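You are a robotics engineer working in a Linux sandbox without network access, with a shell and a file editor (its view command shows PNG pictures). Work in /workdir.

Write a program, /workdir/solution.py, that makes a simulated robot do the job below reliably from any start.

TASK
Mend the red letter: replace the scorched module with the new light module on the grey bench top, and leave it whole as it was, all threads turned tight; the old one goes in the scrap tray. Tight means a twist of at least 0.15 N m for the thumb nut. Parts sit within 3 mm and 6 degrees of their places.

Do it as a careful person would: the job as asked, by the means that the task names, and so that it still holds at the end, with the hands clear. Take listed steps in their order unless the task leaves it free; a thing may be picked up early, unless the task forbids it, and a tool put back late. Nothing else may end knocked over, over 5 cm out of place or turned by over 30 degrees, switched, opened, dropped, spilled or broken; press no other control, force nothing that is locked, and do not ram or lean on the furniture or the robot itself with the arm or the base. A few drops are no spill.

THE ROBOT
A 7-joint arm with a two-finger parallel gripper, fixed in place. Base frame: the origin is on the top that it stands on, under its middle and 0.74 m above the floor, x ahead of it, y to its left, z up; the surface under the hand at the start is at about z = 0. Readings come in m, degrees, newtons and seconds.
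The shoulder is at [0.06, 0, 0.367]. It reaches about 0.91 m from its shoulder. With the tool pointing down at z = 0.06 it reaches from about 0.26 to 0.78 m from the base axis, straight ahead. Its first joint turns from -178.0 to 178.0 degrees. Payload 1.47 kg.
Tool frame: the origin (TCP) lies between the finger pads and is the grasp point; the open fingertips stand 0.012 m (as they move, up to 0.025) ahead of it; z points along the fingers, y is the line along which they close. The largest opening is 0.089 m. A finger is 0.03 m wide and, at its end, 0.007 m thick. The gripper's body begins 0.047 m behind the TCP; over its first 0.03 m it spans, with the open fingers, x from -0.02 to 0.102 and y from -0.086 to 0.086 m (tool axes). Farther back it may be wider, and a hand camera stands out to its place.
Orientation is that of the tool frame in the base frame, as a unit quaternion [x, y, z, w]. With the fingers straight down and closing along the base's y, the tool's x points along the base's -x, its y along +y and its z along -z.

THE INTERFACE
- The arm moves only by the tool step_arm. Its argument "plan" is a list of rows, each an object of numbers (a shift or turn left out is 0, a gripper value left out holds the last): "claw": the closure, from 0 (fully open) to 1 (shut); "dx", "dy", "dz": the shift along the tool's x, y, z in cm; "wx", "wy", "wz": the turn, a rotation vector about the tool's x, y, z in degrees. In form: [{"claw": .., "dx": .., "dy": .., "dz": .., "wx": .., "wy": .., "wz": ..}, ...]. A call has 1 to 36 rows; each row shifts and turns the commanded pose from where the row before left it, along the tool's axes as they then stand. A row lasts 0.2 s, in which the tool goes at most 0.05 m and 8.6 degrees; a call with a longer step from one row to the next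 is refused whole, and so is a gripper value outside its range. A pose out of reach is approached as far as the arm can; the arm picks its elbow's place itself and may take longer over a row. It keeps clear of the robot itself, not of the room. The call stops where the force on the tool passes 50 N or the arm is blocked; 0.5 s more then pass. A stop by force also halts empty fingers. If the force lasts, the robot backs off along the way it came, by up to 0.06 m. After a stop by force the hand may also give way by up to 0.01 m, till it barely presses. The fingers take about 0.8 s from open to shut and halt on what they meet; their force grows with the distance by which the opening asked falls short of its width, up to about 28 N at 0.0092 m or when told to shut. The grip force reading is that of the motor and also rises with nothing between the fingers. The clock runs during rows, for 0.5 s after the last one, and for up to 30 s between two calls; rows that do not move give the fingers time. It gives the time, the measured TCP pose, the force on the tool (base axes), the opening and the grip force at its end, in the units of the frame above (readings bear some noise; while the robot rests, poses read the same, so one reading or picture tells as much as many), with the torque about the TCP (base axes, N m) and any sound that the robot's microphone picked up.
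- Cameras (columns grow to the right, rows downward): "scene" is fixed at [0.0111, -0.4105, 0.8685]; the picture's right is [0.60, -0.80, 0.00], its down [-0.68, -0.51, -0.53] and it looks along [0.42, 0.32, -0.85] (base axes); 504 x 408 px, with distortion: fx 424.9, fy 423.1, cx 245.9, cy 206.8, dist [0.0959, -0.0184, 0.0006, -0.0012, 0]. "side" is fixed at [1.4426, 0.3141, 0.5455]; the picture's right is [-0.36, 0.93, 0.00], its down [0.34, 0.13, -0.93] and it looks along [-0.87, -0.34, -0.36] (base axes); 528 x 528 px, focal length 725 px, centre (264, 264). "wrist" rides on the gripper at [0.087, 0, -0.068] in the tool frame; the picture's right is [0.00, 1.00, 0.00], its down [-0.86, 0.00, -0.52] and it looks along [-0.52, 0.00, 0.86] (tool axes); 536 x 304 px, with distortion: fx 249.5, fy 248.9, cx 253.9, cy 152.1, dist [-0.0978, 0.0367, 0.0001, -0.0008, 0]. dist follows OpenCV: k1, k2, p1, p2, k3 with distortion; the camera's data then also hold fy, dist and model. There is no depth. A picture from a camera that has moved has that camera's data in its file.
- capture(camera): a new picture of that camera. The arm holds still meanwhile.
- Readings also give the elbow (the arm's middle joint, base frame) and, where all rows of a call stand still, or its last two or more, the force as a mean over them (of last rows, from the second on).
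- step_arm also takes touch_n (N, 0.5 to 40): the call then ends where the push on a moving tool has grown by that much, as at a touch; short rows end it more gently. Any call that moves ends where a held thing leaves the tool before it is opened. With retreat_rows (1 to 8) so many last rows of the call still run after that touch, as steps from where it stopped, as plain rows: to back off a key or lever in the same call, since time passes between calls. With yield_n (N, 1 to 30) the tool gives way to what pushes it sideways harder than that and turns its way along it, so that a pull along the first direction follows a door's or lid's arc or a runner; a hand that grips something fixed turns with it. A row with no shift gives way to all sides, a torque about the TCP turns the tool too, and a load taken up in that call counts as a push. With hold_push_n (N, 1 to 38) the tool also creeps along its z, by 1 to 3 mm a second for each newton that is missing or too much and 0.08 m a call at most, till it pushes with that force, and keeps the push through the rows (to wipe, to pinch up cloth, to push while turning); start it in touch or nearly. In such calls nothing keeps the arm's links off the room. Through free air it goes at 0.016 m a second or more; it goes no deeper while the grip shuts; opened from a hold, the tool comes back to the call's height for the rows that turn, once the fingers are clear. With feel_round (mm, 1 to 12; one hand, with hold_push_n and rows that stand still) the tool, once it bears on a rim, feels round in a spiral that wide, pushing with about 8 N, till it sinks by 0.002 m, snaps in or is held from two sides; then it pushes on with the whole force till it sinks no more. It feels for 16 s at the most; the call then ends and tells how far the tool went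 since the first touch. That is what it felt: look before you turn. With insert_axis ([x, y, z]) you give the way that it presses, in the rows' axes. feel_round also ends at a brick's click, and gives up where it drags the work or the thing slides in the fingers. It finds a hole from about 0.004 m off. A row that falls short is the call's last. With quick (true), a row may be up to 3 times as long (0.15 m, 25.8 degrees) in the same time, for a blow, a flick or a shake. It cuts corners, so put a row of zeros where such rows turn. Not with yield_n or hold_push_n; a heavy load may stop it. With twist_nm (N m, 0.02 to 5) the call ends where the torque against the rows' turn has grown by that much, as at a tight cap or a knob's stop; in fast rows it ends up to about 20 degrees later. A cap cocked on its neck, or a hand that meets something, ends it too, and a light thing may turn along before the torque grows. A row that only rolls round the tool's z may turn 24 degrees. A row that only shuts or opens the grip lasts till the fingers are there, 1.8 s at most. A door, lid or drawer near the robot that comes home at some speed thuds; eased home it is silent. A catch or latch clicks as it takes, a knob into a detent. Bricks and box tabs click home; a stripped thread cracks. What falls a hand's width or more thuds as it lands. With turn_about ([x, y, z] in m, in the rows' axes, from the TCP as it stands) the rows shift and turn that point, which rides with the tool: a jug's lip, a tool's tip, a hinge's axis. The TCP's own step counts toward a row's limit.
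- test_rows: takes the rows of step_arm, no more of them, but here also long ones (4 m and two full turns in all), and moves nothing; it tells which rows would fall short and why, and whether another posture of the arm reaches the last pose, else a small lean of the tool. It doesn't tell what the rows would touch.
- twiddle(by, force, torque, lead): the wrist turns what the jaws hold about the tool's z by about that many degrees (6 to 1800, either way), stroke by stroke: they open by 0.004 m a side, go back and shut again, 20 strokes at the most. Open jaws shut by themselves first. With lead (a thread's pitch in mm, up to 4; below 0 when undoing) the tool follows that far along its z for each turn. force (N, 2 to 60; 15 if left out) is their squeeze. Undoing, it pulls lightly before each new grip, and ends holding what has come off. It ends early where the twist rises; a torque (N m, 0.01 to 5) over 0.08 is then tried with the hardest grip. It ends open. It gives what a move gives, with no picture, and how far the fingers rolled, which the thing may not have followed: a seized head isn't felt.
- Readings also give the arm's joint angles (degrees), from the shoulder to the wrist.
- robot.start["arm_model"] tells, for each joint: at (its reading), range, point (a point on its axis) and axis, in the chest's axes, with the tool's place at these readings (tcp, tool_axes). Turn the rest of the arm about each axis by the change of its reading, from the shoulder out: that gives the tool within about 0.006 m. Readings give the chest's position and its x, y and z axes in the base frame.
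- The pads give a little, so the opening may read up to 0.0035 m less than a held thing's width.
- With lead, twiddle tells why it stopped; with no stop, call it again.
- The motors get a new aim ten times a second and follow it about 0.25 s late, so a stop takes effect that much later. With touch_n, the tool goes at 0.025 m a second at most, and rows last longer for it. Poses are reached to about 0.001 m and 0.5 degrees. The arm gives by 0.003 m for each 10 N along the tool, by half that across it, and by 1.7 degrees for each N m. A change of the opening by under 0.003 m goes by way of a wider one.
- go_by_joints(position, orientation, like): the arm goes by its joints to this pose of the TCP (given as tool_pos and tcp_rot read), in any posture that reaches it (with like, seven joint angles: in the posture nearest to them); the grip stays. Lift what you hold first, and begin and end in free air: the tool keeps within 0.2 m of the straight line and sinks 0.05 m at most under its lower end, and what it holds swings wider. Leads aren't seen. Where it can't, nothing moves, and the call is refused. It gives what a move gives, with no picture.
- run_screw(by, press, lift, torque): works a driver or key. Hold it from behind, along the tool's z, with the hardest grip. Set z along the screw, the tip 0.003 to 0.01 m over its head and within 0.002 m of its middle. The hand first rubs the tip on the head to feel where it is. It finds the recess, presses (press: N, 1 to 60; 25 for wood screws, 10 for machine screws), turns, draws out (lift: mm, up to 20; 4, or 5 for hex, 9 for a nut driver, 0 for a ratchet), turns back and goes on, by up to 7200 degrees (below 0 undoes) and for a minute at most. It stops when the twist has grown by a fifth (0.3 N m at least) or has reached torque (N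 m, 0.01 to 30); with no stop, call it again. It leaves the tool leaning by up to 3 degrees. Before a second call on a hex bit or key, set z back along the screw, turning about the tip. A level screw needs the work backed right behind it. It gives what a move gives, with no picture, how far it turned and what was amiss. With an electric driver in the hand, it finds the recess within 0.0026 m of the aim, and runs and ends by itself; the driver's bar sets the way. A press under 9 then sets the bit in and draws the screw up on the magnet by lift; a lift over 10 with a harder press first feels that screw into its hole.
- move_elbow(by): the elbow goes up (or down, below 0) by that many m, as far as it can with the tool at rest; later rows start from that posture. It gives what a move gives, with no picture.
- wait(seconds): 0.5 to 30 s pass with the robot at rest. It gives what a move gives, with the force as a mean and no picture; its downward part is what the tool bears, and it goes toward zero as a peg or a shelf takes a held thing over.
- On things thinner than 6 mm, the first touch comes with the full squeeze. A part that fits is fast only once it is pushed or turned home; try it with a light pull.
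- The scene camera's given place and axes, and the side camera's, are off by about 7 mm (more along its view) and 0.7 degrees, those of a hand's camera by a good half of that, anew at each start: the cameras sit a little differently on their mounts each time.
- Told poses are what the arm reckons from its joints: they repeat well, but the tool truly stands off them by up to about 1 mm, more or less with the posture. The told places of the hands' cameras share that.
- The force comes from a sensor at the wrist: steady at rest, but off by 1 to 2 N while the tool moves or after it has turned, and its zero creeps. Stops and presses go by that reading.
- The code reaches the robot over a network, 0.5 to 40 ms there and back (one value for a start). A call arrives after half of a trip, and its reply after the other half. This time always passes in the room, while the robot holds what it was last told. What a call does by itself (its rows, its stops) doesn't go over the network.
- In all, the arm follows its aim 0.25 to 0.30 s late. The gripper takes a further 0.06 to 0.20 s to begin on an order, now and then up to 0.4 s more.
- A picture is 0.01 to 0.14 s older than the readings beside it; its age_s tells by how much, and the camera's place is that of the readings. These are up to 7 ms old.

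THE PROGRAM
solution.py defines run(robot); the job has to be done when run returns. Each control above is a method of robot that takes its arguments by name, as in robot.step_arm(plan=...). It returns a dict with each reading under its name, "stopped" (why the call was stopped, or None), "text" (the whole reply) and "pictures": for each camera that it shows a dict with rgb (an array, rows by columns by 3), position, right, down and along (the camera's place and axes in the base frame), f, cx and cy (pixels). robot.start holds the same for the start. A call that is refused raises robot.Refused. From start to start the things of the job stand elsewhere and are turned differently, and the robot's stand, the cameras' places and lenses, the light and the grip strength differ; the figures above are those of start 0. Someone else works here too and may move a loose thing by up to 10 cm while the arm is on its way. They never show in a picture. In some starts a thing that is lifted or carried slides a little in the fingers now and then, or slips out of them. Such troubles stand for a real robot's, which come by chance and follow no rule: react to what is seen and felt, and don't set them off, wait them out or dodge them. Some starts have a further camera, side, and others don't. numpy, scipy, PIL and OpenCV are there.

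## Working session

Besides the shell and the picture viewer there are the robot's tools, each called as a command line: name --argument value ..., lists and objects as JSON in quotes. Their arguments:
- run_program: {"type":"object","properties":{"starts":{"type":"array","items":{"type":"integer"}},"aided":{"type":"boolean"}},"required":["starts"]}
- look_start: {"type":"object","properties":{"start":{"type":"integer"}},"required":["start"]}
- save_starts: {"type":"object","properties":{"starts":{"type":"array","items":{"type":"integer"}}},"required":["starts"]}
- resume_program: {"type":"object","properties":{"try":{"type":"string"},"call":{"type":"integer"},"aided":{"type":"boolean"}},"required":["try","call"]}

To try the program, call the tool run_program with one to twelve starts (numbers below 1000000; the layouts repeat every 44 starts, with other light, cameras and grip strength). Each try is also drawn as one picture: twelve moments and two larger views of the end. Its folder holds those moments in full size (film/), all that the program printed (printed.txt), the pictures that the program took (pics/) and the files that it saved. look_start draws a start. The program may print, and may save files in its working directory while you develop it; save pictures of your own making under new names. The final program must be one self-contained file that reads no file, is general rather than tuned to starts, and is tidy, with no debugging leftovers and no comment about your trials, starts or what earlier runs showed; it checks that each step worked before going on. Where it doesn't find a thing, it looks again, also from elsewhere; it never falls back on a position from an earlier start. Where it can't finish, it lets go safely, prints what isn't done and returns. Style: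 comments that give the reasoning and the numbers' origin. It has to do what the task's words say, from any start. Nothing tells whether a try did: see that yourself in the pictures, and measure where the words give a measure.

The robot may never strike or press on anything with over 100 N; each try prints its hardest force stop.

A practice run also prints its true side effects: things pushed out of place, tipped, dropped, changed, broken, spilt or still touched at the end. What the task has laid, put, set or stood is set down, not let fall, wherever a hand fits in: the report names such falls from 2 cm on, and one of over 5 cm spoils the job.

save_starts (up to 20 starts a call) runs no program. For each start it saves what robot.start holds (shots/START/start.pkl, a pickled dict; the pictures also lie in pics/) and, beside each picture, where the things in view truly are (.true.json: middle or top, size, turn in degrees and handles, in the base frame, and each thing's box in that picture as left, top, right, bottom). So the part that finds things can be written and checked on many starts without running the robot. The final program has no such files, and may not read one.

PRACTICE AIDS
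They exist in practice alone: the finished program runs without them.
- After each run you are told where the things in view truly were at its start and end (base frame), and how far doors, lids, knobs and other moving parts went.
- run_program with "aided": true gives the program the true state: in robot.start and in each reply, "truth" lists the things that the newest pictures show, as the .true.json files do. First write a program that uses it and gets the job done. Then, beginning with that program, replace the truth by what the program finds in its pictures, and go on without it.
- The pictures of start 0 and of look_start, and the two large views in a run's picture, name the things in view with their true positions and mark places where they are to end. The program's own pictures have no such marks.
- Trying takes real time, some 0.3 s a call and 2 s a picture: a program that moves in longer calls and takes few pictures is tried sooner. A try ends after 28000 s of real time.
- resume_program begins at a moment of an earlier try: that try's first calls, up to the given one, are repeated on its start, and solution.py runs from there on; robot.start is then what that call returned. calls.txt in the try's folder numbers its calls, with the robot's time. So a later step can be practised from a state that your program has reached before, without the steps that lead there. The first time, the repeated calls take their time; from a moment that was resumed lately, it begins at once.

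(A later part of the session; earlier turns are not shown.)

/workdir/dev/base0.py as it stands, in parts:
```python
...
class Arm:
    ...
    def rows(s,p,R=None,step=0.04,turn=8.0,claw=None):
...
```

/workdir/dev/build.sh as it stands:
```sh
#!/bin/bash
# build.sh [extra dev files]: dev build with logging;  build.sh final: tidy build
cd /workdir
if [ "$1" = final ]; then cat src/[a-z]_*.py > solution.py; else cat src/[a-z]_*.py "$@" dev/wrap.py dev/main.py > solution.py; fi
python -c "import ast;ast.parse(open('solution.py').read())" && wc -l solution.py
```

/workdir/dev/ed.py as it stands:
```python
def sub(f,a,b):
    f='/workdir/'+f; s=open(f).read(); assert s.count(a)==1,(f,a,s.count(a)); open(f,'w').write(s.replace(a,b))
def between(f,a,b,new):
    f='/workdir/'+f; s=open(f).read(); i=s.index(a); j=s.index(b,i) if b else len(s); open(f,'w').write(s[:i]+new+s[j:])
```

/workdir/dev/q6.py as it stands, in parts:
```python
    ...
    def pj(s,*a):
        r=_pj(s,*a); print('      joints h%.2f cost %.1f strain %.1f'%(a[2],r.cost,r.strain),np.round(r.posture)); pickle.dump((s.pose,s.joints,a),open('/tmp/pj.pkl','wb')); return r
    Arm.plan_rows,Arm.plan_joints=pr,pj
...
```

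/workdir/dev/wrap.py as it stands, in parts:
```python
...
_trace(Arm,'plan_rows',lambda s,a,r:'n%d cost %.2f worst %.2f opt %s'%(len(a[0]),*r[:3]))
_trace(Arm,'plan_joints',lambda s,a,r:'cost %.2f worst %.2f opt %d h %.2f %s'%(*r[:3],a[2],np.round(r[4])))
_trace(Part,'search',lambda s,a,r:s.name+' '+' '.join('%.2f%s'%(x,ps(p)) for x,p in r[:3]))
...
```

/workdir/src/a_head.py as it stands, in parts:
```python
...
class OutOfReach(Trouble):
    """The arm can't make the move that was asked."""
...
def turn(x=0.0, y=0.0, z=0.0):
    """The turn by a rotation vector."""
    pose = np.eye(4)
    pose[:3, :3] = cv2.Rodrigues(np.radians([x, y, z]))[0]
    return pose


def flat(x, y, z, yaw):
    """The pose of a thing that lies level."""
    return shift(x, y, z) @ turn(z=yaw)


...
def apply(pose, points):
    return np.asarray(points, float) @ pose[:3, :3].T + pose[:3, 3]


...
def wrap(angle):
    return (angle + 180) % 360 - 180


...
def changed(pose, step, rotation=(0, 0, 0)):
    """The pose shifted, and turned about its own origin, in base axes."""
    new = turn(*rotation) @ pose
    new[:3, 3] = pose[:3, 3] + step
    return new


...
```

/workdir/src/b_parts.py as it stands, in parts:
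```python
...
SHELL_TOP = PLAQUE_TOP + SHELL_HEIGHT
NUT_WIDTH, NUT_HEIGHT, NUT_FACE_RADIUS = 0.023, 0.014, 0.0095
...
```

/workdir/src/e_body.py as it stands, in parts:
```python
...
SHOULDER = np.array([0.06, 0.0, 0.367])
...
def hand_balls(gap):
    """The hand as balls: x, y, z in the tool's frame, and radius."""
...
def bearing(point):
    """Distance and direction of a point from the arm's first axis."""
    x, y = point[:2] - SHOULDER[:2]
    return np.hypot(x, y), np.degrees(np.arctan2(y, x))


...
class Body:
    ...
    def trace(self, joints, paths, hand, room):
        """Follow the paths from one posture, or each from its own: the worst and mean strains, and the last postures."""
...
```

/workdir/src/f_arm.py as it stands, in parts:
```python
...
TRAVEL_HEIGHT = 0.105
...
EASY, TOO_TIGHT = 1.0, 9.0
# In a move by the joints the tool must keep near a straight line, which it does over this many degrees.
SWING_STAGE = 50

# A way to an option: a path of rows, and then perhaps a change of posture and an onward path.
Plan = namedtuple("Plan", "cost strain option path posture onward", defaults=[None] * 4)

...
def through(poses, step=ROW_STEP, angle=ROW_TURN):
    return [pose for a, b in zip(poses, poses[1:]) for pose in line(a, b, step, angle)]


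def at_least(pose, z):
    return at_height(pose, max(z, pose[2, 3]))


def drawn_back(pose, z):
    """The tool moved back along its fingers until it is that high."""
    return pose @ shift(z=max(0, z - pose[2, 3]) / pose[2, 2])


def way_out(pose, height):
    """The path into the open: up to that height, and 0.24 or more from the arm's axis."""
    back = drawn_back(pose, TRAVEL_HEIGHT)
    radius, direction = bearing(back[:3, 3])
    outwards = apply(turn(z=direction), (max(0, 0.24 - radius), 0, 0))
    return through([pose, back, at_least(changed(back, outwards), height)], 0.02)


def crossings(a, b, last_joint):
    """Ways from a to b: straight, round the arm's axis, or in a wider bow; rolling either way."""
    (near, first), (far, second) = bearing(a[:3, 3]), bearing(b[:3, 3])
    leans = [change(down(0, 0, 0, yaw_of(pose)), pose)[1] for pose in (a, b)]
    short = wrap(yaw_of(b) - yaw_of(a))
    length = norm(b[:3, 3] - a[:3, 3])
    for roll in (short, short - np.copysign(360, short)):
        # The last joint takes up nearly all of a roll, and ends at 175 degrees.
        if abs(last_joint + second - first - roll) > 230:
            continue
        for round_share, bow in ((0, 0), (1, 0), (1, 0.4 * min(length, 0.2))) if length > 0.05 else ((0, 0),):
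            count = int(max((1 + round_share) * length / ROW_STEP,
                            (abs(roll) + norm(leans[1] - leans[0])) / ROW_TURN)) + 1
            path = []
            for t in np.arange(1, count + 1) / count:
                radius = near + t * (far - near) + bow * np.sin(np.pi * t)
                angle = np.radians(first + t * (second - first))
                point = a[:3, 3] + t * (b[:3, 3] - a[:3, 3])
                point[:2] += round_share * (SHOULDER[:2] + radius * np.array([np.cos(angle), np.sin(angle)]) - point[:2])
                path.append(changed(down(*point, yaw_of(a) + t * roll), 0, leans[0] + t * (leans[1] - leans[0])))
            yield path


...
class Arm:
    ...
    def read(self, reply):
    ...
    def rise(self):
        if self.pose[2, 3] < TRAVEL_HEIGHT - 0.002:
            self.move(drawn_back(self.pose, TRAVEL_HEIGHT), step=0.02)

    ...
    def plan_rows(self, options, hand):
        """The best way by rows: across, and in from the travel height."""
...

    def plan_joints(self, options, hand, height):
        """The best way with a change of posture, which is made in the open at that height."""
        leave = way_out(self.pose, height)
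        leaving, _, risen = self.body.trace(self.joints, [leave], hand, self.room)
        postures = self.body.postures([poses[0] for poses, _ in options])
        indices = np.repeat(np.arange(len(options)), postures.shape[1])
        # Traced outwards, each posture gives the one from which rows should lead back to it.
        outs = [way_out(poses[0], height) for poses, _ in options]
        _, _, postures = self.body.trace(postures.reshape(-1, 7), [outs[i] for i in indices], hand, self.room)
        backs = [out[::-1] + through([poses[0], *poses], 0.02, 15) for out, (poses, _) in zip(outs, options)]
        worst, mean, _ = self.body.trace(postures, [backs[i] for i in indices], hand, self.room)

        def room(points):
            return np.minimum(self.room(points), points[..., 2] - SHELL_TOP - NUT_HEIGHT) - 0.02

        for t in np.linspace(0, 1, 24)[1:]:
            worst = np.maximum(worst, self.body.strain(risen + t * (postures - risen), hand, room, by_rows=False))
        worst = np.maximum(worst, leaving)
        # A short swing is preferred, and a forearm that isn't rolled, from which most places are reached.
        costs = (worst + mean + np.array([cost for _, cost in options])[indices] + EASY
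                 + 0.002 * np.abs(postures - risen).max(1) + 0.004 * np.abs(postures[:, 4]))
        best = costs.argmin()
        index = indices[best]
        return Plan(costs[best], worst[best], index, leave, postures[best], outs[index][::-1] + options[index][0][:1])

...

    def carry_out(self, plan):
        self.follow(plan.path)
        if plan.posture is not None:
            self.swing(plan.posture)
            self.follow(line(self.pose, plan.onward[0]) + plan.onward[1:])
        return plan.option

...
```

```bash
cd /workdir; python - <<'E'
exec(open('/workdir/dev/ed.py').read())
f='src/f_arm.py'
sub(f,'''SWING_STAGE = 50
''','''SWING_STAGE = 50
# Where the arm may change its posture: the TCP's height, and its least distance from the arm's axis.
STATIONS = np.array([(height, radius) for height in (0.17, 0.24, 0.32) for radius in (0.24, 0.36)])
''')
between(f,'def way_out(','def crossings(','''def way_out(pose, height, least_radius):
    """The path into the open: up to that height, and that far or more from the arm's axis."""
    back = drawn_back(pose, TRAVEL_HEIGHT)
    radius, direction = bearing(back[:3, 3])
    outwards = apply(turn(z=direction), (max(0, least_radius - radius), 0, 0))
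    return through([pose, back, at_least(changed(back, outwards), height)], 0.02)


''')
sub(f,'''        for round_share, bow in ((0, 0), (1, 0), (1, 0.4 * min(length, 0.2))) if length > 0.05 else ((0, 0),):
''','''        for round_share, bow in curves if length > 0.05 else curves[:1]:
''')
sub(f,'''    for roll in (short, short -''','''    curves = ((0, 0), (0.5, 0), (1, 0), (1, 0.4 * min(length, 0.2)))
    for roll in (short, short -''')
sub(f,'''                angle = np.radians(first + t * (second - first))
                point = a[:3, 3] + t * (b[:3, 3] - a[:3, 3])
                point[:2] += round_share * (SHOULDER[:2] + radius * np.array([np.cos(angle), np.sin(angle)]) - point[:2])
''','''                point = a[:3, 3] + t * (b[:3, 3] - a[:3, 3])
                on_arc = apply(flat(*SHOULDER[:2], point[2], first + t * (second - first)), (radius, 0, 0))
                point += round_share * (on_arc - point)
''')
between(f,'    def plan_joints(','    def carry_out(','''    def arrivals(self, options, hand, stations):
        """Plans that begin in a posture at one of the stations, and lead to an option by rows."""
        works = [through([poses[0], *poses], 0.02, 15) for poses, _ in options]
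        postures = self.body.postures([work[0] for work in works])
        indices, postures = np.repeat(np.arange(len(options)), postures.shape[1]), postures.reshape(-1, 7)
        worst, mean, _ = self.body.trace(postures, [works[i] for i in indices], hand, self.room)
        # A short swing is preferred, and a forearm that isn't rolled, from which most places are reached.
        costs = (np.array([cost for _, cost in options])[indices] + EASY
                 + 0.002 * np.abs(postures - self.joints).max(1) + 0.004 * np.abs(postures[:, 4]))
        chosen = np.repeat(np.argsort(costs + worst + mean)[:50], len(stations))
        outs = [way_out(works[indices[k]][0], *stations[n % len(stations)]) for n, k in enumerate(chosen)]
        # Traced outwards, each posture gives the one from which rows should lead back to it.
        _, _, postures = self.body.trace(postures[chosen], outs, hand, self.room)
        worst, mean, _ = self.body.trace(postures, [out[::-1] + works[i] for out, i in zip(outs, indices[chosen])],
                                         hand, self.room)
        return [Plan(costs[k] + mean[n] + 0.01 * len(outs[n]), worst[n], indices[k], None, postures[n],
                     outs[n][::-1] + works[indices[k]][:1]) for n, k in enumerate(chosen)]

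    def plan_joints(self, options, hand, stations):
        """The best way with a change of posture, which is made from one station to another."""
        def room(points):
            return np.minimum(self.room(points), points[..., 2] - SHELL_TOP - NUT_HEIGHT) - 0.02

        arrivals, plans = self.arrivals(options, hand, stations), []
        postures = np.array([plan.posture for plan in arrivals])
        paths = [way_out(self.pose, *station) for station in stations]
        for path, leaving, _, left in zip(paths, *self.body.trace(self.joints, paths, hand, self.room)):
            swinging = np.max([self.body.strain(left + t * (postures - left), hand, room, by_rows=False)
                               for t in np.linspace(0, 1, 24)[1:]], 0)
            for plan, strain in zip(arrivals, swinging):
                strain = max(strain, leaving, plan.strain)
                plans.append(plan._replace(cost=plan.cost + strain + 0.01 * len(path), strain=strain, path=path))
        return min(plans, key=lambda plan: plan.cost)

    def go(self, options, limit=TOO_TIGHT):
        """Go to the first pose of the best option, in a posture fit for its further poses.

        An option is a list of poses and a cost for choosing it. Gives the index of the one chosen.
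        """
        hand = np.vstack([hand_balls(self.gap), self.load])
        # The arm may place its elbow otherwise than foreseen, or refuse: then plan anew from where it is.
        for attempt in range(4):
            self.rise()
            plans = [] if attempt else [self.plan_rows(options, hand)]
            if attempt or plans[0].strain > EASY or plans[0].cost > min(cost for _, cost in options) + 2 * EASY:
                plans.append(self.plan_joints(options, hand, STATIONS + 0.025 * attempt))
            # A cramped posture has to be left, by a way that is no worse than it.
            bound = max(limit, self.body.strain(self.joints[None], hand, self.room)[0] + EASY)
            plans = [plan for plan in plans if plan.strain < bound]
            if plans:
                try:
                    return self.carry_out(min(plans, key=lambda plan: plan.cost))
                except (OutOfReach, self.robot.Refused):
                    continue
        raise OutOfReach("the arm has no room for the move")

''')
sub('dev/q6.py',"(a[2],r.cost,r.strain)","(a[2][0,0],r.cost,r.strain)")
sub('dev/wrap.py',"a[2],np.round(r[4])","a[2][0,0],np.round(r[4])")
E
(OMP_NUM_THREADS=1 python dev/q6.py 1 $(seq 0 2 43) > /tmp/a.txt &  OMP_NUM_THREADS=1 python dev/q6.py 1 $(seq 1 2 43) > /tmp/b.txt; wait; cat /tmp/a.txt /tmp/b.txt | sort -n)
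```

```text
 0 0     0     5JJJJ 1     1JJ   0     0c2.0 0     0     0     1JJJ  0     sim 569 cpu 28s
 1 0     0     0JJJ  0JJJJ 0     0     2c2.0 0     0     0     0J    0     sim 565 cpu 29s
 2 0JJ   0     2JJJJc4.0 1JJJJJJ 0     0     0JJJ  0JJJ  0     0     0JJJ  0     sim 580 cpu 25s
 3 0     0     0JJJ  0JJJJ 0     0     0     0     0     0     1JJ   0     sim 527 cpu 21s
 4 0     0     0JJJc1.0 0JJJJJJ 0     0     0     0     0     0     8JJJ  0     sim 548 cpu 22s
 5 0     0     1JJJJc1.0 0JJJJJ 0     0     1     0     0     0     0JJJ  0     sim 550 cpu 22s
 6 1     0     0JJJc1.0 0JJJJJJ 0     0     0     0     0     0     0JJJ  0     sim 556 cpu 20s
 7 0     0     0     0     0     0     0c0.7 0     0     0     0     0     sim 557 cpu 21s
 8 0     0     0     0     0     0     1JJ   0     0     0     0     0     sim 538 cpu 17s
 9 0     0     0     0     0     0     0J    0     0     0     0     0     sim 533 cpu 17s
10 1     0     0JJJ  1     0JJJ  0     0     0     0     0     0JJJ  0     sim 544 cpu 20s
11 0     0     0JJJJ 0JJJJ 0     0     0c0.7 0     0     0     0JJJJ 0     sim 561 cpu 25s
12 0     0     0JJJ  0JJJJ 0     0     0JJJJ 0JJJ  0     0     0JJ   0     sim 526 cpu 21s
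13 0     0     0JJJ  0JJJJ 0     0     0JJ   0JJJ  0     0     0JJ   0     sim 534 cpu 21s
14 0     0     1     0     0     0     0     0     0     0     0     0     sim 526 cpu 16s
15 0     0     0     0     0     0     0     0     0     0     0     0     sim 527 cpu 16s
16 0     0     0c1.0 0     0     0     0JJJJ 0     0     0     0J    0     sim 551 cpu 18s
17 0     0     1JJJJc1.0 0JJJJJ 0     0     0     0     0     0     0JJJJ 0     sim 549 cpu 20s
18 0     0     0     0     0     0     0     0     0     0     0     0     sim 552 cpu 16s
19 0     0     0JJJ  0JJJJ 0     0     1c0.7 0     0     0     0JJ   0     sim 554 cpu 25s
20 0JJ   0     0     0     0     0     0J    0     0     0     0     0     sim 532 cpu 17s
21 0     0     0JJJ  0JJJJ 0     0     0     0     0JJ   0     0JJ   0     sim 541 cpu 20s
22 0     0     2JJJc4.0 1JJJJJJ 0     0     0JJJ  0JJJ  0     0     0JJJ  0     sim 587 cpu 21s
23 0     0     1JJJJc1.0 0JJJ  0JJ   0     0JJ   0     0     0     2     0     sim 542 cpu 19s
24 0     0     0JJJc1.0 0JJJJJJ 0     0     0JJJ  0     0     0     0     0     sim 548 cpu 19s
25 0     0     1JJJJc1.0 0JJJJJJ 0     0     1JJJJ 0JJJ  0     0     0JJJ  0     sim 550 cpu 22s
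26 0     0     0JJJJ 0JJJJ 0     0     0     1     0     0     0JJJ  0     sim 525 cpu 18s
27 0     0     2JJJJc1.0 0JJJJ 0     0     0     0     0     0     0J    0     sim 545 cpu 20s
28 0JJ   0JJJ  4JJJc1.0 2JJJJ 0JJ   1     4c1.4 0JJJ  0     0     4     0     sim 574 cpu 30s
29 0     0     0JJJJ 0JJJJ 0     0     0J    0JJJ  0     0     0JJ   0     sim 532 cpu 21s
30 0     0     0JJJ  0JJJJJ 0     0     0     0JJJ  0     0     0JJJ  0     sim 529 cpu 21s
31 0JJ   0     1JJJJc4.0 1JJJJJJ 0     0     0c0.4 0     0     0     0JJJ  0     sim 605 cpu 27s
32 0JJJJJJJJJJJ 0     0JJJJc4.0 0JJJJ 0     0     0JJ   0JJJ  0     0     0JJJ  0     sim 577 cpu 24s
33 2JJJJ 0     2JJJJc1.0 0JJJ  0     0     1JJ   0     0JJJJ 0     0J    0     sim 548 cpu 22s
34 0     0     0     0     1     0     1     0JJ   0     0     0     0     sim 553 cpu 17s
35 0     0     1JJJJc1.0 0JJJJJJ 0     0     1     0JJ   1     1     0JJJ  0     sim 559 cpu 22s
36 0     0     0     0     0     0     0JJJ  0     0     1     0     0     sim 531 cpu 17s
37 1JJ   0     0     0     0     0     0     0     0     0     0     0     sim 533 cpu 16s
38 0     0     0JJJJc1.0 0JJJJJJ 0     0     0c1.0 0     0     0     0JJJ  0     sim 575 cpu 26s
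39 0     0JJ   0JJJJc4.0 0JJJJ 0     0     1     0     0     0     4JJJJ 0     sim 587 cpu 20s
40 0     0     0JJJ  0JJJJ 0     0     0     0     0     0     0JJ   0     sim 532 cpu 19s
41 0     0     0JJJ  1     0JJJ  0     0     0     0     0     1     0     sim 550 cpu 18s
42 0     0     0JJJ  0JJJJ 0     1     0     0     0     0     0     0     sim 532 cpu 18s
43 0     0     1JJJJc1.0 0JJJJJJ 0     0     0c1.0 0     0     0     0JJJJ 0     sim 572 cpu 24s
```

```bash
cd /workdir; dev/build.sh; du -sh runs; df -h /workdir | tail -1
```

```text
1982 solution.py
874M	runs
/dev/vda        252G  2.4G   79G   3% /
```

run_program --starts '[44,45,46,51,67,72,87,42,8,15,5,75]' --aided true

```text
start 44: the program ran to its end; ended at 815 s after 417 calls; force stops 0; side effects: none; picture: runs/016_start44/film.png
truly, at the start (base frame, m): light module middle [0.039, -0.155, 0.008], turned 50.0 degrees; letter shell middle [0.306, -0.165, 0.03], turned 180.0 degrees; thumb nut middle [0.354, -0.247, 0.057], turned 180.0 degrees; thumb nut middle [0.252, -0.091, 0.057], turned 180.0 degrees; scrap tray top [0.66, -0.089, 0.004], turned -144.0 degrees; leaflet middle [0.363, -0.426, 0.133], turned 180.0 degrees; letter plaque middle [0.307, -0.165, 0.03], turned 180.0 degrees; scrap tray middle [0.66, -0.089, 0.013], turned -144.0 degrees
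truly, at the end (base frame, m): light module middle [0.354, -0.148, 0.021], turned 89.0 degrees; letter shell middle [0.307, -0.166, 0.03], turned 179.0 degrees; thumb nut middle [0.353, -0.248, 0.057], turned 43.0 degrees; thumb nut middle [0.253, -0.091, 0.057], turned -98.0 degrees; scorched module middle [0.662, -0.088, 0.012], turned 66.0 degrees; scrap tray top [0.66, -0.089, 0.004], turned -144.0 degrees; letter plaque middle [0.308, -0.166, 0.03], turned 179.0 degrees; leaflet middle [0.376, -0.423, 0.133], turned 180.0 degrees; scrap tray middle [0.66, -0.089, 0.013], turned -144.0 degrees
The letter is mended.

start 45: the program ran to its end; ended at 483 s after 249 calls; force stops 0; side effects: none; picture: runs/016_start45/film.png
truly, at the start (base frame, m): light module middle [0.091, -0.156, 0.008], turned 16.0 degrees; letter shell middle [0.356, -0.115, 0.03], turned 180.0 degrees; thumb nut middle [0.404, -0.197, 0.057], turned 180.0 degrees; thumb nut middle [0.302, -0.041, 0.057], turned 180.0 degrees; scrap tray top [0.632, -0.114, 0.004], turned -174.0 degrees; letter plaque middle [0.357, -0.115, 0.03], turned 180.0 degrees; scrap tray middle [0.632, -0.114, 0.013], turned -174.0 degrees
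truly, at the end (base frame, m): light module middle [0.091, -0.156, 0.008], turned 16.0 degrees; light module middle [0.401, -0.041, 0.021], turned -180.0 degrees; light module middle [0.346, -0.041, 0.021], turned -180.0 degrees; reflector plate middle [0.549, 0.132, 0.042], turned 15.0 degrees; letter shell middle [0.537, 0.085, 0.02], turned 180.0 degrees; thumb nut middle [0.334, -0.174, 0.017], turned 92.0 degrees; thumb nut middle [0.292, -0.14, 0.017], turned 51.0 degrees; scorched module middle [0.634, -0.114, 0.012], turned 42.0 degrees; scrap tray top [0.633, -0.114, 0.004], turned -174.0 degrees; scrap tray middle [0.633, -0.114, 0.013], turned -174.0 degrees; letter plaque middle [0.358, -0.115, 0.03], turned -180.0 degrees; leaflet middle [0.437, -0.374, 0.133], turned -176.0 degrees
Stopped, because the fingers have no room beside the scorched module. Not done: put the scorched module in the scrap tray; fit the new module; put back the reflector plate; put back the shell; screw the first thumb nut tight; screw the second thumb nut tight; check the finished letter.

start 46: the program ran to its end; ended at 952 s after 531 calls; force stops 0; side effects: none; picture: runs/016_start46/film.png
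truly, at the start (base frame, m): light module middle [0.302, 0.087, 0.008], turned -16.0 degrees; letter shell middle [0.256, -0.165, 0.03], turned 180.0 degrees; thumb nut middle [0.304, -0.247, 0.057], turned 180.0 degrees; thumb nut middle [0.202, -0.091, 0.057], turned 180.0 degrees; scrap tray top [0.474, -0.17, 0.004], turned 162.0 degrees; scrap tray middle [0.474, -0.17, 0.013], turned 162.0 degrees; letter plaque middle [0.257, -0.165, 0.03], turned 180.0 degrees
truly, at the end (base frame, m): light module middle [0.303, -0.146, 0.021], turned -90.0 degrees; letter shell middle [0.254, -0.165, 0.03], turned -180.0 degrees; thumb nut middle [0.303, -0.246, 0.057], turned 11.0 degrees; thumb nut middle [0.2, -0.091, 0.057], turned -62.0 degrees; scorched module middle [0.477, -0.166, 0.012], turned -107.0 degrees; scrap tray top [0.475, -0.17, 0.004], turned 162.0 degrees; letter plaque middle [0.256, -0.165, 0.03], turned -180.0 degrees; leaflet middle [0.231, -0.423, 0.133], turned -180.0 degrees; scrap tray middle [0.475, -0.17, 0.013], turned 162.0 degrees
The letter is mended.

start 51: the program ran to its end; ended at 530 s after 267 calls; force stops 0; side effects: none; picture: runs/016_start51/film.png
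truly, at the start (base frame, m): light module middle [0.21, 0.091, 0.008], turned -32.0 degrees; letter shell middle [0.315, 0.356, 0.03], turned -90.0 degrees; thumb nut middle [0.397, 0.404, 0.057], turned -90.0 degrees; thumb nut middle [0.241, 0.302, 0.057], turned -90.0 degrees; scrap tray top [0.137, 0.648, 0.004], turned -60.0 degrees; letter plaque middle [0.315, 0.358, 0.03], turned -90.0 degrees; scrap tray middle [0.137, 0.648, 0.013], turned -60.0 degrees; leaflet middle [0.585, 0.283, 0.133], turned -92.0 degrees
truly, at the end (base frame, m): light module middle [0.352, 0.403, 0.021], turned 0.0 degrees; light module middle [0.337, 0.185, 0.009], turned -11.0 degrees; light module middle [0.24, 0.398, 0.021], turned -90.0 degrees; light module middle [0.24, 0.344, 0.021], turned -90.0 degrees; reflector plate middle [0.041, 0.381, 0.042], turned 165.0 degrees; letter shell middle [0.074, 0.415, 0.02], turned -30.0 degrees; thumb nut middle [0.373, 0.329, 0.017], turned -177.0 degrees; thumb nut middle [0.339, 0.29, 0.017], turned -177.0 degrees; scorched module middle [0.139, 0.649, 0.012], turned 0.0 degrees; scrap tray top [0.137, 0.648, 0.004], turned -60.0 degrees; letter plaque middle [0.314, 0.356, 0.03], turned -90.0 degrees; leaflet middle [0.585, 0.283, 0.133], turned -92.0 degrees
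Stopped, because there is no free place for the light module. Not done: fit the new module; put back the reflector plate; put back the shell; screw the first thumb nut tight; screw the second thumb nut tight; check the finished letter.

start 67: the program ran to its end; ended at 612 s after 373 calls; force stops 0; side effects: none; picture: runs/016_start67/film.png
truly, at the start (base frame, m): light module middle [-0.024, -0.25, 0.008], turned 39.0 degrees; letter shell middle [0.156, -0.265, 0.03], turned -180.0 degrees; thumb nut middle [0.204, -0.347, 0.057], turned 180.0 degrees; thumb nut middle [0.102, -0.191, 0.057], turned 180.0 degrees; scrap tray top [0.368, -0.189, 0.004], turned 142.0 degrees; leaflet middle [0.18, -0.536, 0.133], turned 179.0 degrees; letter plaque middle [0.158, -0.265, 0.03], turned -180.0 degrees
truly, at the end (base frame, m): light module middle [0.205, -0.303, 0.021], turned -89.0 degrees; light module middle [0.205, -0.247, 0.021], turned 91.0 degrees; light module middle [0.199, -0.192, 0.021], turned -179.0 degrees; light module middle [0.145, -0.192, 0.021], turned -179.0 degrees; reflector plate middle [0.536, -0.205, 0.002], turned 180.0 degrees; letter shell middle [-0.183, -0.345, 0.02], turned -179.0 degrees; thumb nut middle [0.132, -0.325, 0.017], turned 97.0 degrees; thumb nut middle [0.092, -0.292, 0.017], turned 17.0 degrees; scrap tray top [0.368, -0.189, 0.004], turned 142.0 degrees; scrap tray middle [0.368, -0.189, 0.013], turned 142.0 degrees; letter plaque middle [0.158, -0.266, 0.03], turned -179.0 degrees
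Stopped, because there is no free place for the reflector plate. Not done: put back the reflector plate; put back the shell; screw the first thumb nut tight; screw the second thumb nut tight; check the finished letter.

start 72: the program ran to its end; ended at 202 s after 97 calls; force stops 0; side effects: none; picture: runs/016_start72/film.png
truly, at the start (base frame, m): light module middle [0.014, -0.212, 0.008], turned -85.0 degrees; letter shell middle [0.256, -0.115, 0.03], turned 180.0 degrees; thumb nut middle [0.304, -0.197, 0.057], turned 180.0 degrees; thumb nut middle [0.202, -0.041, 0.057], turned 180.0 degrees; scrap tray top [0.629, -0.023, 0.004], turned 171.0 degrees; leaflet middle [0.226, -0.361, 0.133], turned 178.0 degrees; letter plaque middle [0.257, -0.115, 0.03], turned 180.0 degrees
truly, at the end (base frame, m): light module middle [0.014, -0.212, 0.008], turned -85.0 degrees; letter shell middle [0.254, -0.112, 0.03], turned 180.0 degrees; thumb nut middle [0.228, -0.212, 0.017], turned 5.0 degrees; thumb nut middle [0.2, -0.038, 0.057], turned -118.0 degrees; scrap tray top [0.629, -0.023, 0.004], turned 171.0 degrees; letter plaque middle [0.256, -0.112, 0.03], turned 180.0 degrees; leaflet middle [0.226, -0.361, 0.133], turned 178.0 degrees; scrap tray middle [0.629, -0.023, 0.013], turned 171.0 degrees
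Stopped, because the arm fell short of a pose. Not done: take off the second thumb nut; take off the shell; take off the reflector plate; put the scorched module in the scrap tray; fit the new module; put back the reflector plate; put back the shell; screw the first thumb nut tight; screw the second thumb nut tight; check the finished letter.
The hand couldn't be drawn back, because the arm fell short of a pose.

start 87: the program ran to its end; ended at 836 s after 433 calls; force stops 0; side effects: none; picture: runs/016_start87/film.png
truly, at the start (base frame, m): light module middle [0.042, -0.153, 0.008], turned -179.0 degrees; letter shell middle [0.206, -0.265, 0.03], turned 180.0 degrees; thumb nut middle [0.254, -0.347, 0.057], turned 180.0 degrees; thumb nut middle [0.152, -0.191, 0.057], turned 180.0 degrees; scrap tray top [0.495, -0.298, 0.004], turned 144.0 degrees; leaflet middle [0.251, -0.512, 0.133], turned 177.0 degrees; letter plaque middle [0.207, -0.265, 0.03], turned 180.0 degrees; scrap tray middle [0.495, -0.298, 0.013], turned 144.0 degrees
truly, at the end (base frame, m): light module middle [0.254, -0.301, 0.021], turned -90.0 degrees; light module middle [0.253, -0.245, 0.021], turned -90.0 degrees; light module middle [0.249, -0.189, 0.021], turned -180.0 degrees; light module middle [0.194, -0.189, 0.021], turned -179.0 degrees; reflector plate middle [0.205, -0.263, 0.026], turned -180.0 degrees; letter shell middle [0.206, -0.263, 0.03], turned -179.0 degrees; thumb nut middle [0.255, -0.345, 0.057], turned 32.0 degrees; thumb nut middle [0.152, -0.19, 0.057], turned 109.0 degrees; scorched module middle [0.496, -0.295, 0.012], turned -126.0 degrees; scrap tray top [0.495, -0.298, 0.004], turned 144.0 degrees; letter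 plaque middle [0.208, -0.263, 0.03], turned -180.0 degrees; leaflet middle [0.251, -0.512, 0.133], turned 177.0 degrees; scrap tray middle [0.495, -0.298, 0.013], turned 144.0 degrees
The letter is mended.

start 42: the program ran to its end; ended at 785 s after 439 calls; force stops 0; side effects: none; picture: runs/016_start42/film.png
truly, at the start (base frame, m): light module middle [0.338, -0.077, 0.008], turned -11.0 degrees; letter shell middle [0.306, -0.265, 0.03], turned 180.0 degrees; thumb nut middle [0.354, -0.347, 0.057], turned 180.0 degrees; thumb nut middle [0.252, -0.191, 0.057], turned 180.0 degrees; scrap tray top [0.505, -0.094, 0.004], turned -157.0 degrees; letter plaque middle [0.307, -0.265, 0.03], turned 180.0 degrees; leaflet middle [0.282, -0.526, 0.133], turned 179.0 degrees; scrap tray middle [0.505, -0.094, 0.013], turned -157.0 degrees
truly, at the end (base frame, m): light module middle [0.352, -0.248, 0.021], turned -91.0 degrees; letter shell middle [0.304, -0.267, 0.03], turned 180.0 degrees; thumb nut middle [0.352, -0.348, 0.057], turned 82.0 degrees; thumb nut middle [0.251, -0.192, 0.057], turned 17.0 degrees; scorched module middle [0.503, -0.092, 0.012], turned -67.0 degrees; scrap tray top [0.505, -0.094, 0.004], turned -157.0 degrees; letter plaque middle [0.306, -0.266, 0.03], turned 180.0 degrees; leaflet middle [0.282, -0.526, 0.133], turned 179.0 degrees; scrap tray middle [0.505, -0.094, 0.013], turned -157.0 degrees
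The letter is mended.

start 8: the program ran to its end; ended at 721 s after 373 calls; force stops 0; side effects: none; picture: runs/016_start8/film.png
truly, at the start (base frame, m): light module middle [0.255, 0.148, 0.008], turned -89.0 degrees; letter shell middle [0.315, 0.356, 0.03], turned -90.0 degrees; thumb nut middle [0.397, 0.404, 0.057], turned -90.0 degrees; thumb nut middle [0.241, 0.302, 0.057], turned -90.0 degrees; scrap tray top [0.323, 0.564, 0.004], turned -51.0 degrees; letter plaque middle [0.315, 0.358, 0.03], turned -90.0 degrees; leaflet middle [0.597, 0.374, 0.133], turned -89.0 degrees; scrap tray middle [0.323, 0.564, 0.013], turned -51.0 degrees
truly, at the end (base frame, m): light module middle [0.297, 0.402, 0.021], turned 180.0 degrees; letter shell middle [0.315, 0.355, 0.03], turned -90.0 degrees; thumb nut middle [0.396, 0.403, 0.057], turned 165.0 degrees; thumb nut middle [0.24, 0.301, 0.057], turned 167.0 degrees; scorched module middle [0.325, 0.561, 0.012], turned -21.0 degrees; scrap tray top [0.323, 0.564, 0.004], turned -51.0 degrees; letter plaque middle [0.314, 0.356, 0.03], turned -90.0 degrees; scrap tray middle [0.323, 0.564, 0.013], turned -51.0 degrees; leaflet middle [0.597, 0.374, 0.133], turned -89.0 degrees
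The letter is mended.

start 15: the program ran to its end; ended at 925 s after 527 calls; force stops 0; side effects: none; picture: runs/016_start15/film.png
truly, at the start (base frame, m): light module middle [0.346, -0.13, 0.008], turned -143.0 degrees; letter shell middle [0.474, 0.029, 0.03], turned -135.0 degrees; thumb nut middle [0.566, 0.005, 0.057], turned -135.0 degrees; thumb nut middle [0.384, 0.043, 0.057], turned -135.0 degrees; scrap tray top [0.623, 0.333, 0.004], turned -111.0 degrees; leaflet middle [0.626, -0.188, 0.133], turned -136.0 degrees; letter plaque middle [0.476, 0.03, 0.03], turned -135.0 degrees
truly, at the end (base frame, m): light module middle [0.509, 0.055, 0.021], turned -37.0 degrees; letter shell middle [0.495, 0.004, 0.03], turned -128.0 degrees; thumb nut middle [0.588, -0.007, 0.057], turned 98.0 degrees; thumb nut middle [0.402, 0.007, 0.057], turned 95.0 degrees; scorched module middle [0.623, 0.335, 0.012], turned -97.0 degrees; scrap tray top [0.623, 0.333, 0.004], turned -111.0 degrees; letter plaque middle [0.495, 0.006, 0.03], turned -127.0 degrees; leaflet middle [0.63, -0.191, 0.133], turned -136.0 degrees; scrap tray middle [0.623, 0.333, 0.013], turned -111.0 degrees
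The letter is mended.

start 5: the program ran to its end; ended at 1051 s after 631 calls; force stops 0; side effects: none; picture: runs/016_start5/film.png
truly, at the start (base frame, m): light module middle [-0.008, -0.287, 0.008], turned 179.0 degrees; letter shell middle [0.206, -0.265, 0.03], turned 180.0 degrees; thumb nut middle [0.254, -0.347, 0.057], turned 180.0 degrees; thumb nut middle [0.152, -0.191, 0.057], turned 180.0 degrees; scrap tray top [0.491, -0.133, 0.004], turned 147.0 degrees; letter plaque middle [0.207, -0.265, 0.03], turned 180.0 degrees; leaflet middle [0.172, -0.527, 0.133], turned 178.0 degrees; scrap tray middle [0.491, -0.133, 0.013], turned 147.0 degrees
truly, at the end (base frame, m): light module middle [0.255, -0.248, 0.021], turned -89.0 degrees; letter shell middle [0.208, -0.266, 0.03], turned -180.0 degrees; thumb nut middle [0.256, -0.348, 0.057], turned 75.0 degrees; thumb nut middle [0.144, -0.291, 0.017], turned 17.0 degrees; scorched module middle [0.491, -0.132, 0.012], turned -122.0 degrees; scrap tray top [0.491, -0.133, 0.004], turned 147.0 degrees; leaflet middle [0.172, -0.527, 0.133], turned 178.0 degrees; letter plaque middle [0.209, -0.266, 0.03], turned -180.0 degrees
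Stopped, because the thumb nut is no longer found. Not done: screw the first thumb nut tight; screw the second thumb nut tight; check the finished letter.

start 75: the program ran to its end; ended at 922 s after 497 calls; force stops 0; side effects: none; picture: runs/016_start75/film.png
truly, at the start (base frame, m): light module middle [0.002, -0.204, 0.008], turned -10.0 degrees; letter shell middle [0.256, -0.165, 0.03], turned 180.0 degrees; thumb nut middle [0.304, -0.247, 0.057], turned 180.0 degrees; thumb nut middle [0.202, -0.091, 0.057], turned 180.0 degrees; scrap tray top [0.547, 0.006, 0.004], turned -151.0 degrees; scrap tray middle [0.547, 0.006, 0.013], turned -151.0 degrees; letter plaque middle [0.257, -0.165, 0.03], turned 180.0 degrees
truly, at the end (base frame, m): light module middle [0.304, -0.205, 0.021], turned -90.0 degrees; light module middle [0.303, -0.15, 0.021], turned 91.0 degrees; light module middle [0.299, -0.094, 0.021], turned -180.0 degrees; light module middle [0.244, -0.094, 0.021], turned -180.0 degrees; reflector plate middle [0.255, -0.167, 0.026], turned -180.0 degrees; letter shell middle [0.256, -0.168, 0.03], turned -179.0 degrees; thumb nut middle [0.304, -0.249, 0.057], turned 77.0 degrees; thumb nut middle [0.201, -0.094, 0.057], turned -45.0 degrees; scorched module middle [0.548, 0.006, 0.012], turned -61.0 degrees; scrap tray top [0.547, 0.006, 0.004], turned -151.0 degrees; letter plaque middle [0.257, -0.168, 0.03], turned -179.0 degrees; leaflet middle [0.256, -0.412, 0.133], turned 178.0 degrees; scrap tray middle [0.547, 0.006, 0.013], turned -151.0 degrees
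The letter is mended.
```

```bash
cd /workdir; cat dev/lq.sh; for s in 45 51; do echo == $s; dev/lq.sh 016_start$s 45; done
```

```text
#!/bin/bash
# lq.sh run n : last n lines, with joints, without forces
sed -e "s/{'stopped': .stopped in row \([0-9]*\): the force on the tool changed.*/STOP\1/" -e 's/ F \[[^]]*\] T \[[^]]*\]//' -e 's/, /,/g' -e 's/^[0-9]* //' -e 's/  */ /g' -e 's/; the commanded.*//' runs/$1/log.txt | grep -v "cap wrist\|^ File\|^ *[~^]\|PRINT\|^END\|^ fit\|^ search" | awk -v a="${3:-0}" -v b="${4:-9999}" '/^#[0-9]+/{n=substr($1,2)+0} n>=a && n<=b' | tail -n $2 | cut -c1-230
== 45
 held scorched module moved [0. 0. 0.] [0. 0. 0.] share 0.25 (634.6 -114.8 30.1 y40.6 t5.7) true (633.0 -113.0 29.0 y41.0 t0.0)
 confirm scrap tray (634.0 -116.1 -4.8 y6.3 t5.9) -> (635.4 -116.4 -4.8 y6.2 t5.9) share 0.78 
#221 step n=3 t438 (633.5 -112.8 60.3 y-138.9 t5.6) g17.9/28 q [143,-50,-149,99,-45,42,158] 
#222 step touch_n=3 n=7 t440 (633.2 -111.8 35.7 y-138.9 t5.6) g17.9/28 q [144,-53,-150,98,-47,39,160] STOP7
>> release scrap tray(635.4 -116.4 -4.8 y6.2 t5.9)
#223 step n=1 t441 (633.1 -111.7 35.5 y-138.9 t5.6) g31.9/0 q [144,-53,-150,98,-47,39,160] 
#224 step n=5 t443 (632.2 -108.3 75.0 y-138.9 t5.6) g31.9/0 q [142,-48,-147,100,-45,42,158] 
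 confirm scrap tray (635.4 -116.4 -4.8 y6.2 t5.9) -> (635.7 -116.3 -4.8 y6.2 t5.9) share 0.74 
>> find_loose scorched module(635.6 -115.9 -0.7 y40.5 t5.6)
#226 step n=4 t444 (630.7 -105.4 105.4 y-138.9 t5.6) g31.9/0 q [140,-44,-144,102,-43,45,157] 
#227 step n=1 t446 (630.8 -105.4 105.3 y-138.9 t5.6) g88.8/0 q [140,-44,-144,102,-43,45,157] 
>> poses_of_small scorched module(635.6 -115.9 -0.7 y40.5 t5.6)
>> look_round
 plan_rows n12 cost 0.04 worst 0.00 opt 0 0.3s
#228 step n=6 t448 (611.5 -133.0 200.0 y-146.5 t0.5) g88.8/0 q [130,-35,-137,101,-28,56,151] 
 plan_rows n12 cost 0.13 worst 0.00 opt 0 0.1s
#230 step n=15 t452 (652.3 -140.5 200.3 y-56.1 t0.1) g88.8/0 q [126,-50,-124,88,-44,66,68] 
 plan_rows n12 cost 0.49 worst 0.25 opt 0 0.1s
#232 step n=15 t455 (660.8 -99.6 199.7 y33.4 t0.2) g88.8/0 q [125,-58,-112,87,-55,73,-13] 
 plan_rows n12 cost 1.10 worst 0.56 opt 0 0.1s
#234 step n=15 t459 (619.2 -90.6 199.5 y123.7 t0.5) g88.8/0 q [114,-63,-100,98,-65,77,-96] 
 blobs brownness [595. -12. -5.] [ 597. -273. 67.] [ 625. -122. 13.] [ 644. -105. 14.] [606. 23. -16.]
>> look_round
 plan_rows n12 cost 2.14 worst 1.16 opt 0 0.1s
 plan_joints cost 1.84 worst 0.55 opt 0 h 0.17 [ 3. 19. 0. 121. 0. 40. -131.] 1.0s
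#236 step n=4 t462 (619.2 -90.6 199.5 y123.7 t0.5) g88.8/0 q [114,-63,-100,98,-65,77,-96] 
#237 go_b t463 (590.3 -101.1 493.9 y122.0 t27.0) g88.8/0 q [76,-34,-67,106,-41,64,-109] 
#238 go_b t465 (591.8 2.4 445.1 y133.2 t25.5) g88.8/0 q [39,-8,-32,113,-21,53,-120] 
#239 go_b t466 (560.3 24.3 169.5 y133.5 t0.3) g88.8/0 q [2,19,1,121,-1,41,-130] 
#240 step n=8 t468 (560.6 25.3 105.8 y134.2 t0.3) g88.8/0 q [1,27,2,122,-1,31,-131] 
 plan_rows n12 cost 0.13 worst 0.00 opt 0 0.1s
#242 step n=15 t472 (631.5 22.6 104.8 y43.6 t0.0) g88.8/0 q [17,39,-16,103,16,40,-52] 
 plan_rows n12 cost 0.13 worst 0.00 opt 0 0.1s
#244 step n=15 t476 (629.3 -48.5 104.7 y-46.3 t0.1) g88.8/0 q [25,43,-34,102,33,44,20] 
 plan_rows n12 cost 0.13 worst 0.00 opt 0 0.2s
#246 step n=15 t480 (559.0 -45.3 104.9 y-136.2 t0.5) g88.8/0 q [44,42,-51,118,48,44,99] 
 fallen scorched module [595. -12. -5.] (593.2 0.6 -18.1 y97.6 t87.9) tilt 92 share 0.69
 FOUND scorched module (593.2 0.6 -18.1 y97.6 t87.9) tilt 92 mid [598.63 1.35 -18.3 ]
 T scorched module [0.634,-0.114,0.012] 42.0 0 [0.004,0.021]
>> fetch scorched module(593.2 0.6 -18.1 y97.6 t87.9)
>> pick scorched module(593.2 0.6 -18.1 y97.6 t87.9)
>> grasp scorched module(593.2 0.6 -18.1 y97.6 t87.9)
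>> let_go
#248 step n=1 t481 (558.9 -45.3 104.9 y-136.2 t0.5) g88.8/0 q [44,42,-51,118,48,44,99] 
#249 step n=5 t483 (558.5 -45.6 144.4 y-136.2 t0.4) g88.8/0 q [48,38,-56,119,43,47,102] 
== 51
 blobs yellowness
 blobs paleness [490. 149. 8.] [251. 286. 27.] [340. 206. 18.] [502. 144. 44.] [491. 286. 16.] [512. 290. 56.]
>> look_round
 plan_rows n12 cost 0.06 worst 0.00 opt 0 0.1s
#242 step n=8 t481 (260.6 236.5 105.1 y-78.8 t0.3) g88.8/0 q [53,2,-3,161,0,17,129] 
 plan_rows n12 cost 0.13 worst 0.00 opt 0 0.1s
#244 step n=15 t484 (299.3 296.7 104.7 y11.5 t0.0) g88.8/0 q [42,12,8,148,-4,21,43] 
 plan_rows n12 cost 0.13 worst 0.00 opt 0 0.1s
#246 step n=15 t488 (240.9 334.6 104.6 y101.3 t0.3) g88.8/0 q [38,12,22,147,-12,22,-31] 
 plan_rows n12 cost 0.17 worst 0.03 opt 0 0.2s
#248 step n=15 t492 (201.4 276.9 105.2 y-168.7 t0.2) g88.8/0 q [20,3,41,161,-6,16,-124] 
 fallen light module [251. 286. 27.] (249.3 286.4 18.9 y107.6 t9.3) tilt 9 share 0.33
>> look_round
 plan_rows n12 cost 0.05 worst 0.01 opt 0 0.2s
#250 step n=6 t495 (291.1 212.8 104.4 y171.6 t0.0) g88.8/0 q [10,3,31,161,-6,17,-125] 
 plan_rows n12 cost 0.13 worst 0.00 opt 0 0.2s
#252 step n=15 t498 (348.6 254.8 105.0 y81.0 t0.3) g88.8/0 q [24,13,16,146,-9,22,-33] 
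 plan_rows n12 cost 0.13 worst 0.00 opt 0 0.1s
#254 step n=15 t502 (389.5 198.5 105.3 y-8.9 t0.2) g88.8/0 q [32,12,0,147,0,21,40] 
 plan_rows n12 cost 0.13 worst 0.00 opt 0 0.1s
#256 step n=15 t506 (332.7 155.9 104.6 y-98.7 t0.1) g88.8/0 q [42,3,-12,161,1,17,128] 
 fallen light module [340. 206. 18.] (341.8 210.9 8.4 y-11.1 t88.6) tilt 89 share 1.00
 FOUND light module (341.8 210.9 8.4 y-11.1 t88.6) tilt 89 mid [340.71 205.48 8.58]
 T light module [0.352,0.403,0.021] 0.0 0 [0.013,0.03]
 T light module [0.34,0.203,0.009] -11.0 90 [0.0,0.018]
 T light module [0.24,0.398,0.021] -90.0 0 [0.013,0.03]
 T light module [0.24,0.344,0.021] -90.0 0 [0.013,0.03]
>> fetch light module(341.8 210.9 8.4 y-11.1 t88.6)
>> pick light module(341.8 210.9 8.4 y-11.1 t88.6)
>> grasp light module(341.8 210.9 8.4 y-11.1 t88.6)
#258 step n=1 t508 (332.8 155.9 104.6 y-98.6 t0.1) g25.6/0 q [42,3,-12,161,1,17,128] 
 plan_rows n135 cost 1.16 worst 0.14 opt 74 1.0s
#259 step n=31 t516 (337.1 185.0 67.7 y78.4 t27.9) g25.6/0 q [31,15,0,153,109,22,-155] 
#260 step n=1 t517 (337.2 185.0 67.7 y78.9 t27.9) g50.9/0 q [31,15,0,153,108,22,-155] 
#261 step n=3 t518 (336.7 187.3 62.8 y78.9 t27.9) g50.9/0 q [31,16,0,153,110,22,-156] 
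#262 step touch_n=4 n=9 t520 (340.5 203.5 31.6 y78.3 t27.9) g50.9/0 q [33,24,-1,147,119,23,-164] 
#263 step n=1 t522 (340.5 203.4 31.7 y78.6 t28.1) g36.0/28 q [33,24,-1,147,120,24,-165] 
#264 step n=11 t524 (337.0 185.1 66.7 y78.6 t28.1) g36.0/27 q [31,15,-1,153,110,22,-156] 
>> put_aside light module(338.3 192.6 43.4 y-11.1 t88.6)
>> set_down
>> set_down
>> let_go
#265 step touch_n=3 n=12 t527 (337.2 185.1 31.9 y78.6 t28.1) g36.0/28 q [32,24,-3,149,119,25,-166] STOP11
#266 step n=1 t528 (337.2 185.1 31.8 y78.6 t28.0) g49.9/0 q [32,24,-3,149,119,25,-166] 
#267 step n=5 t530 (332.9 166.9 67.0 y78.6 t28.0) g49.9/0 q [30,14,-2,155,109,23,-158] 
```

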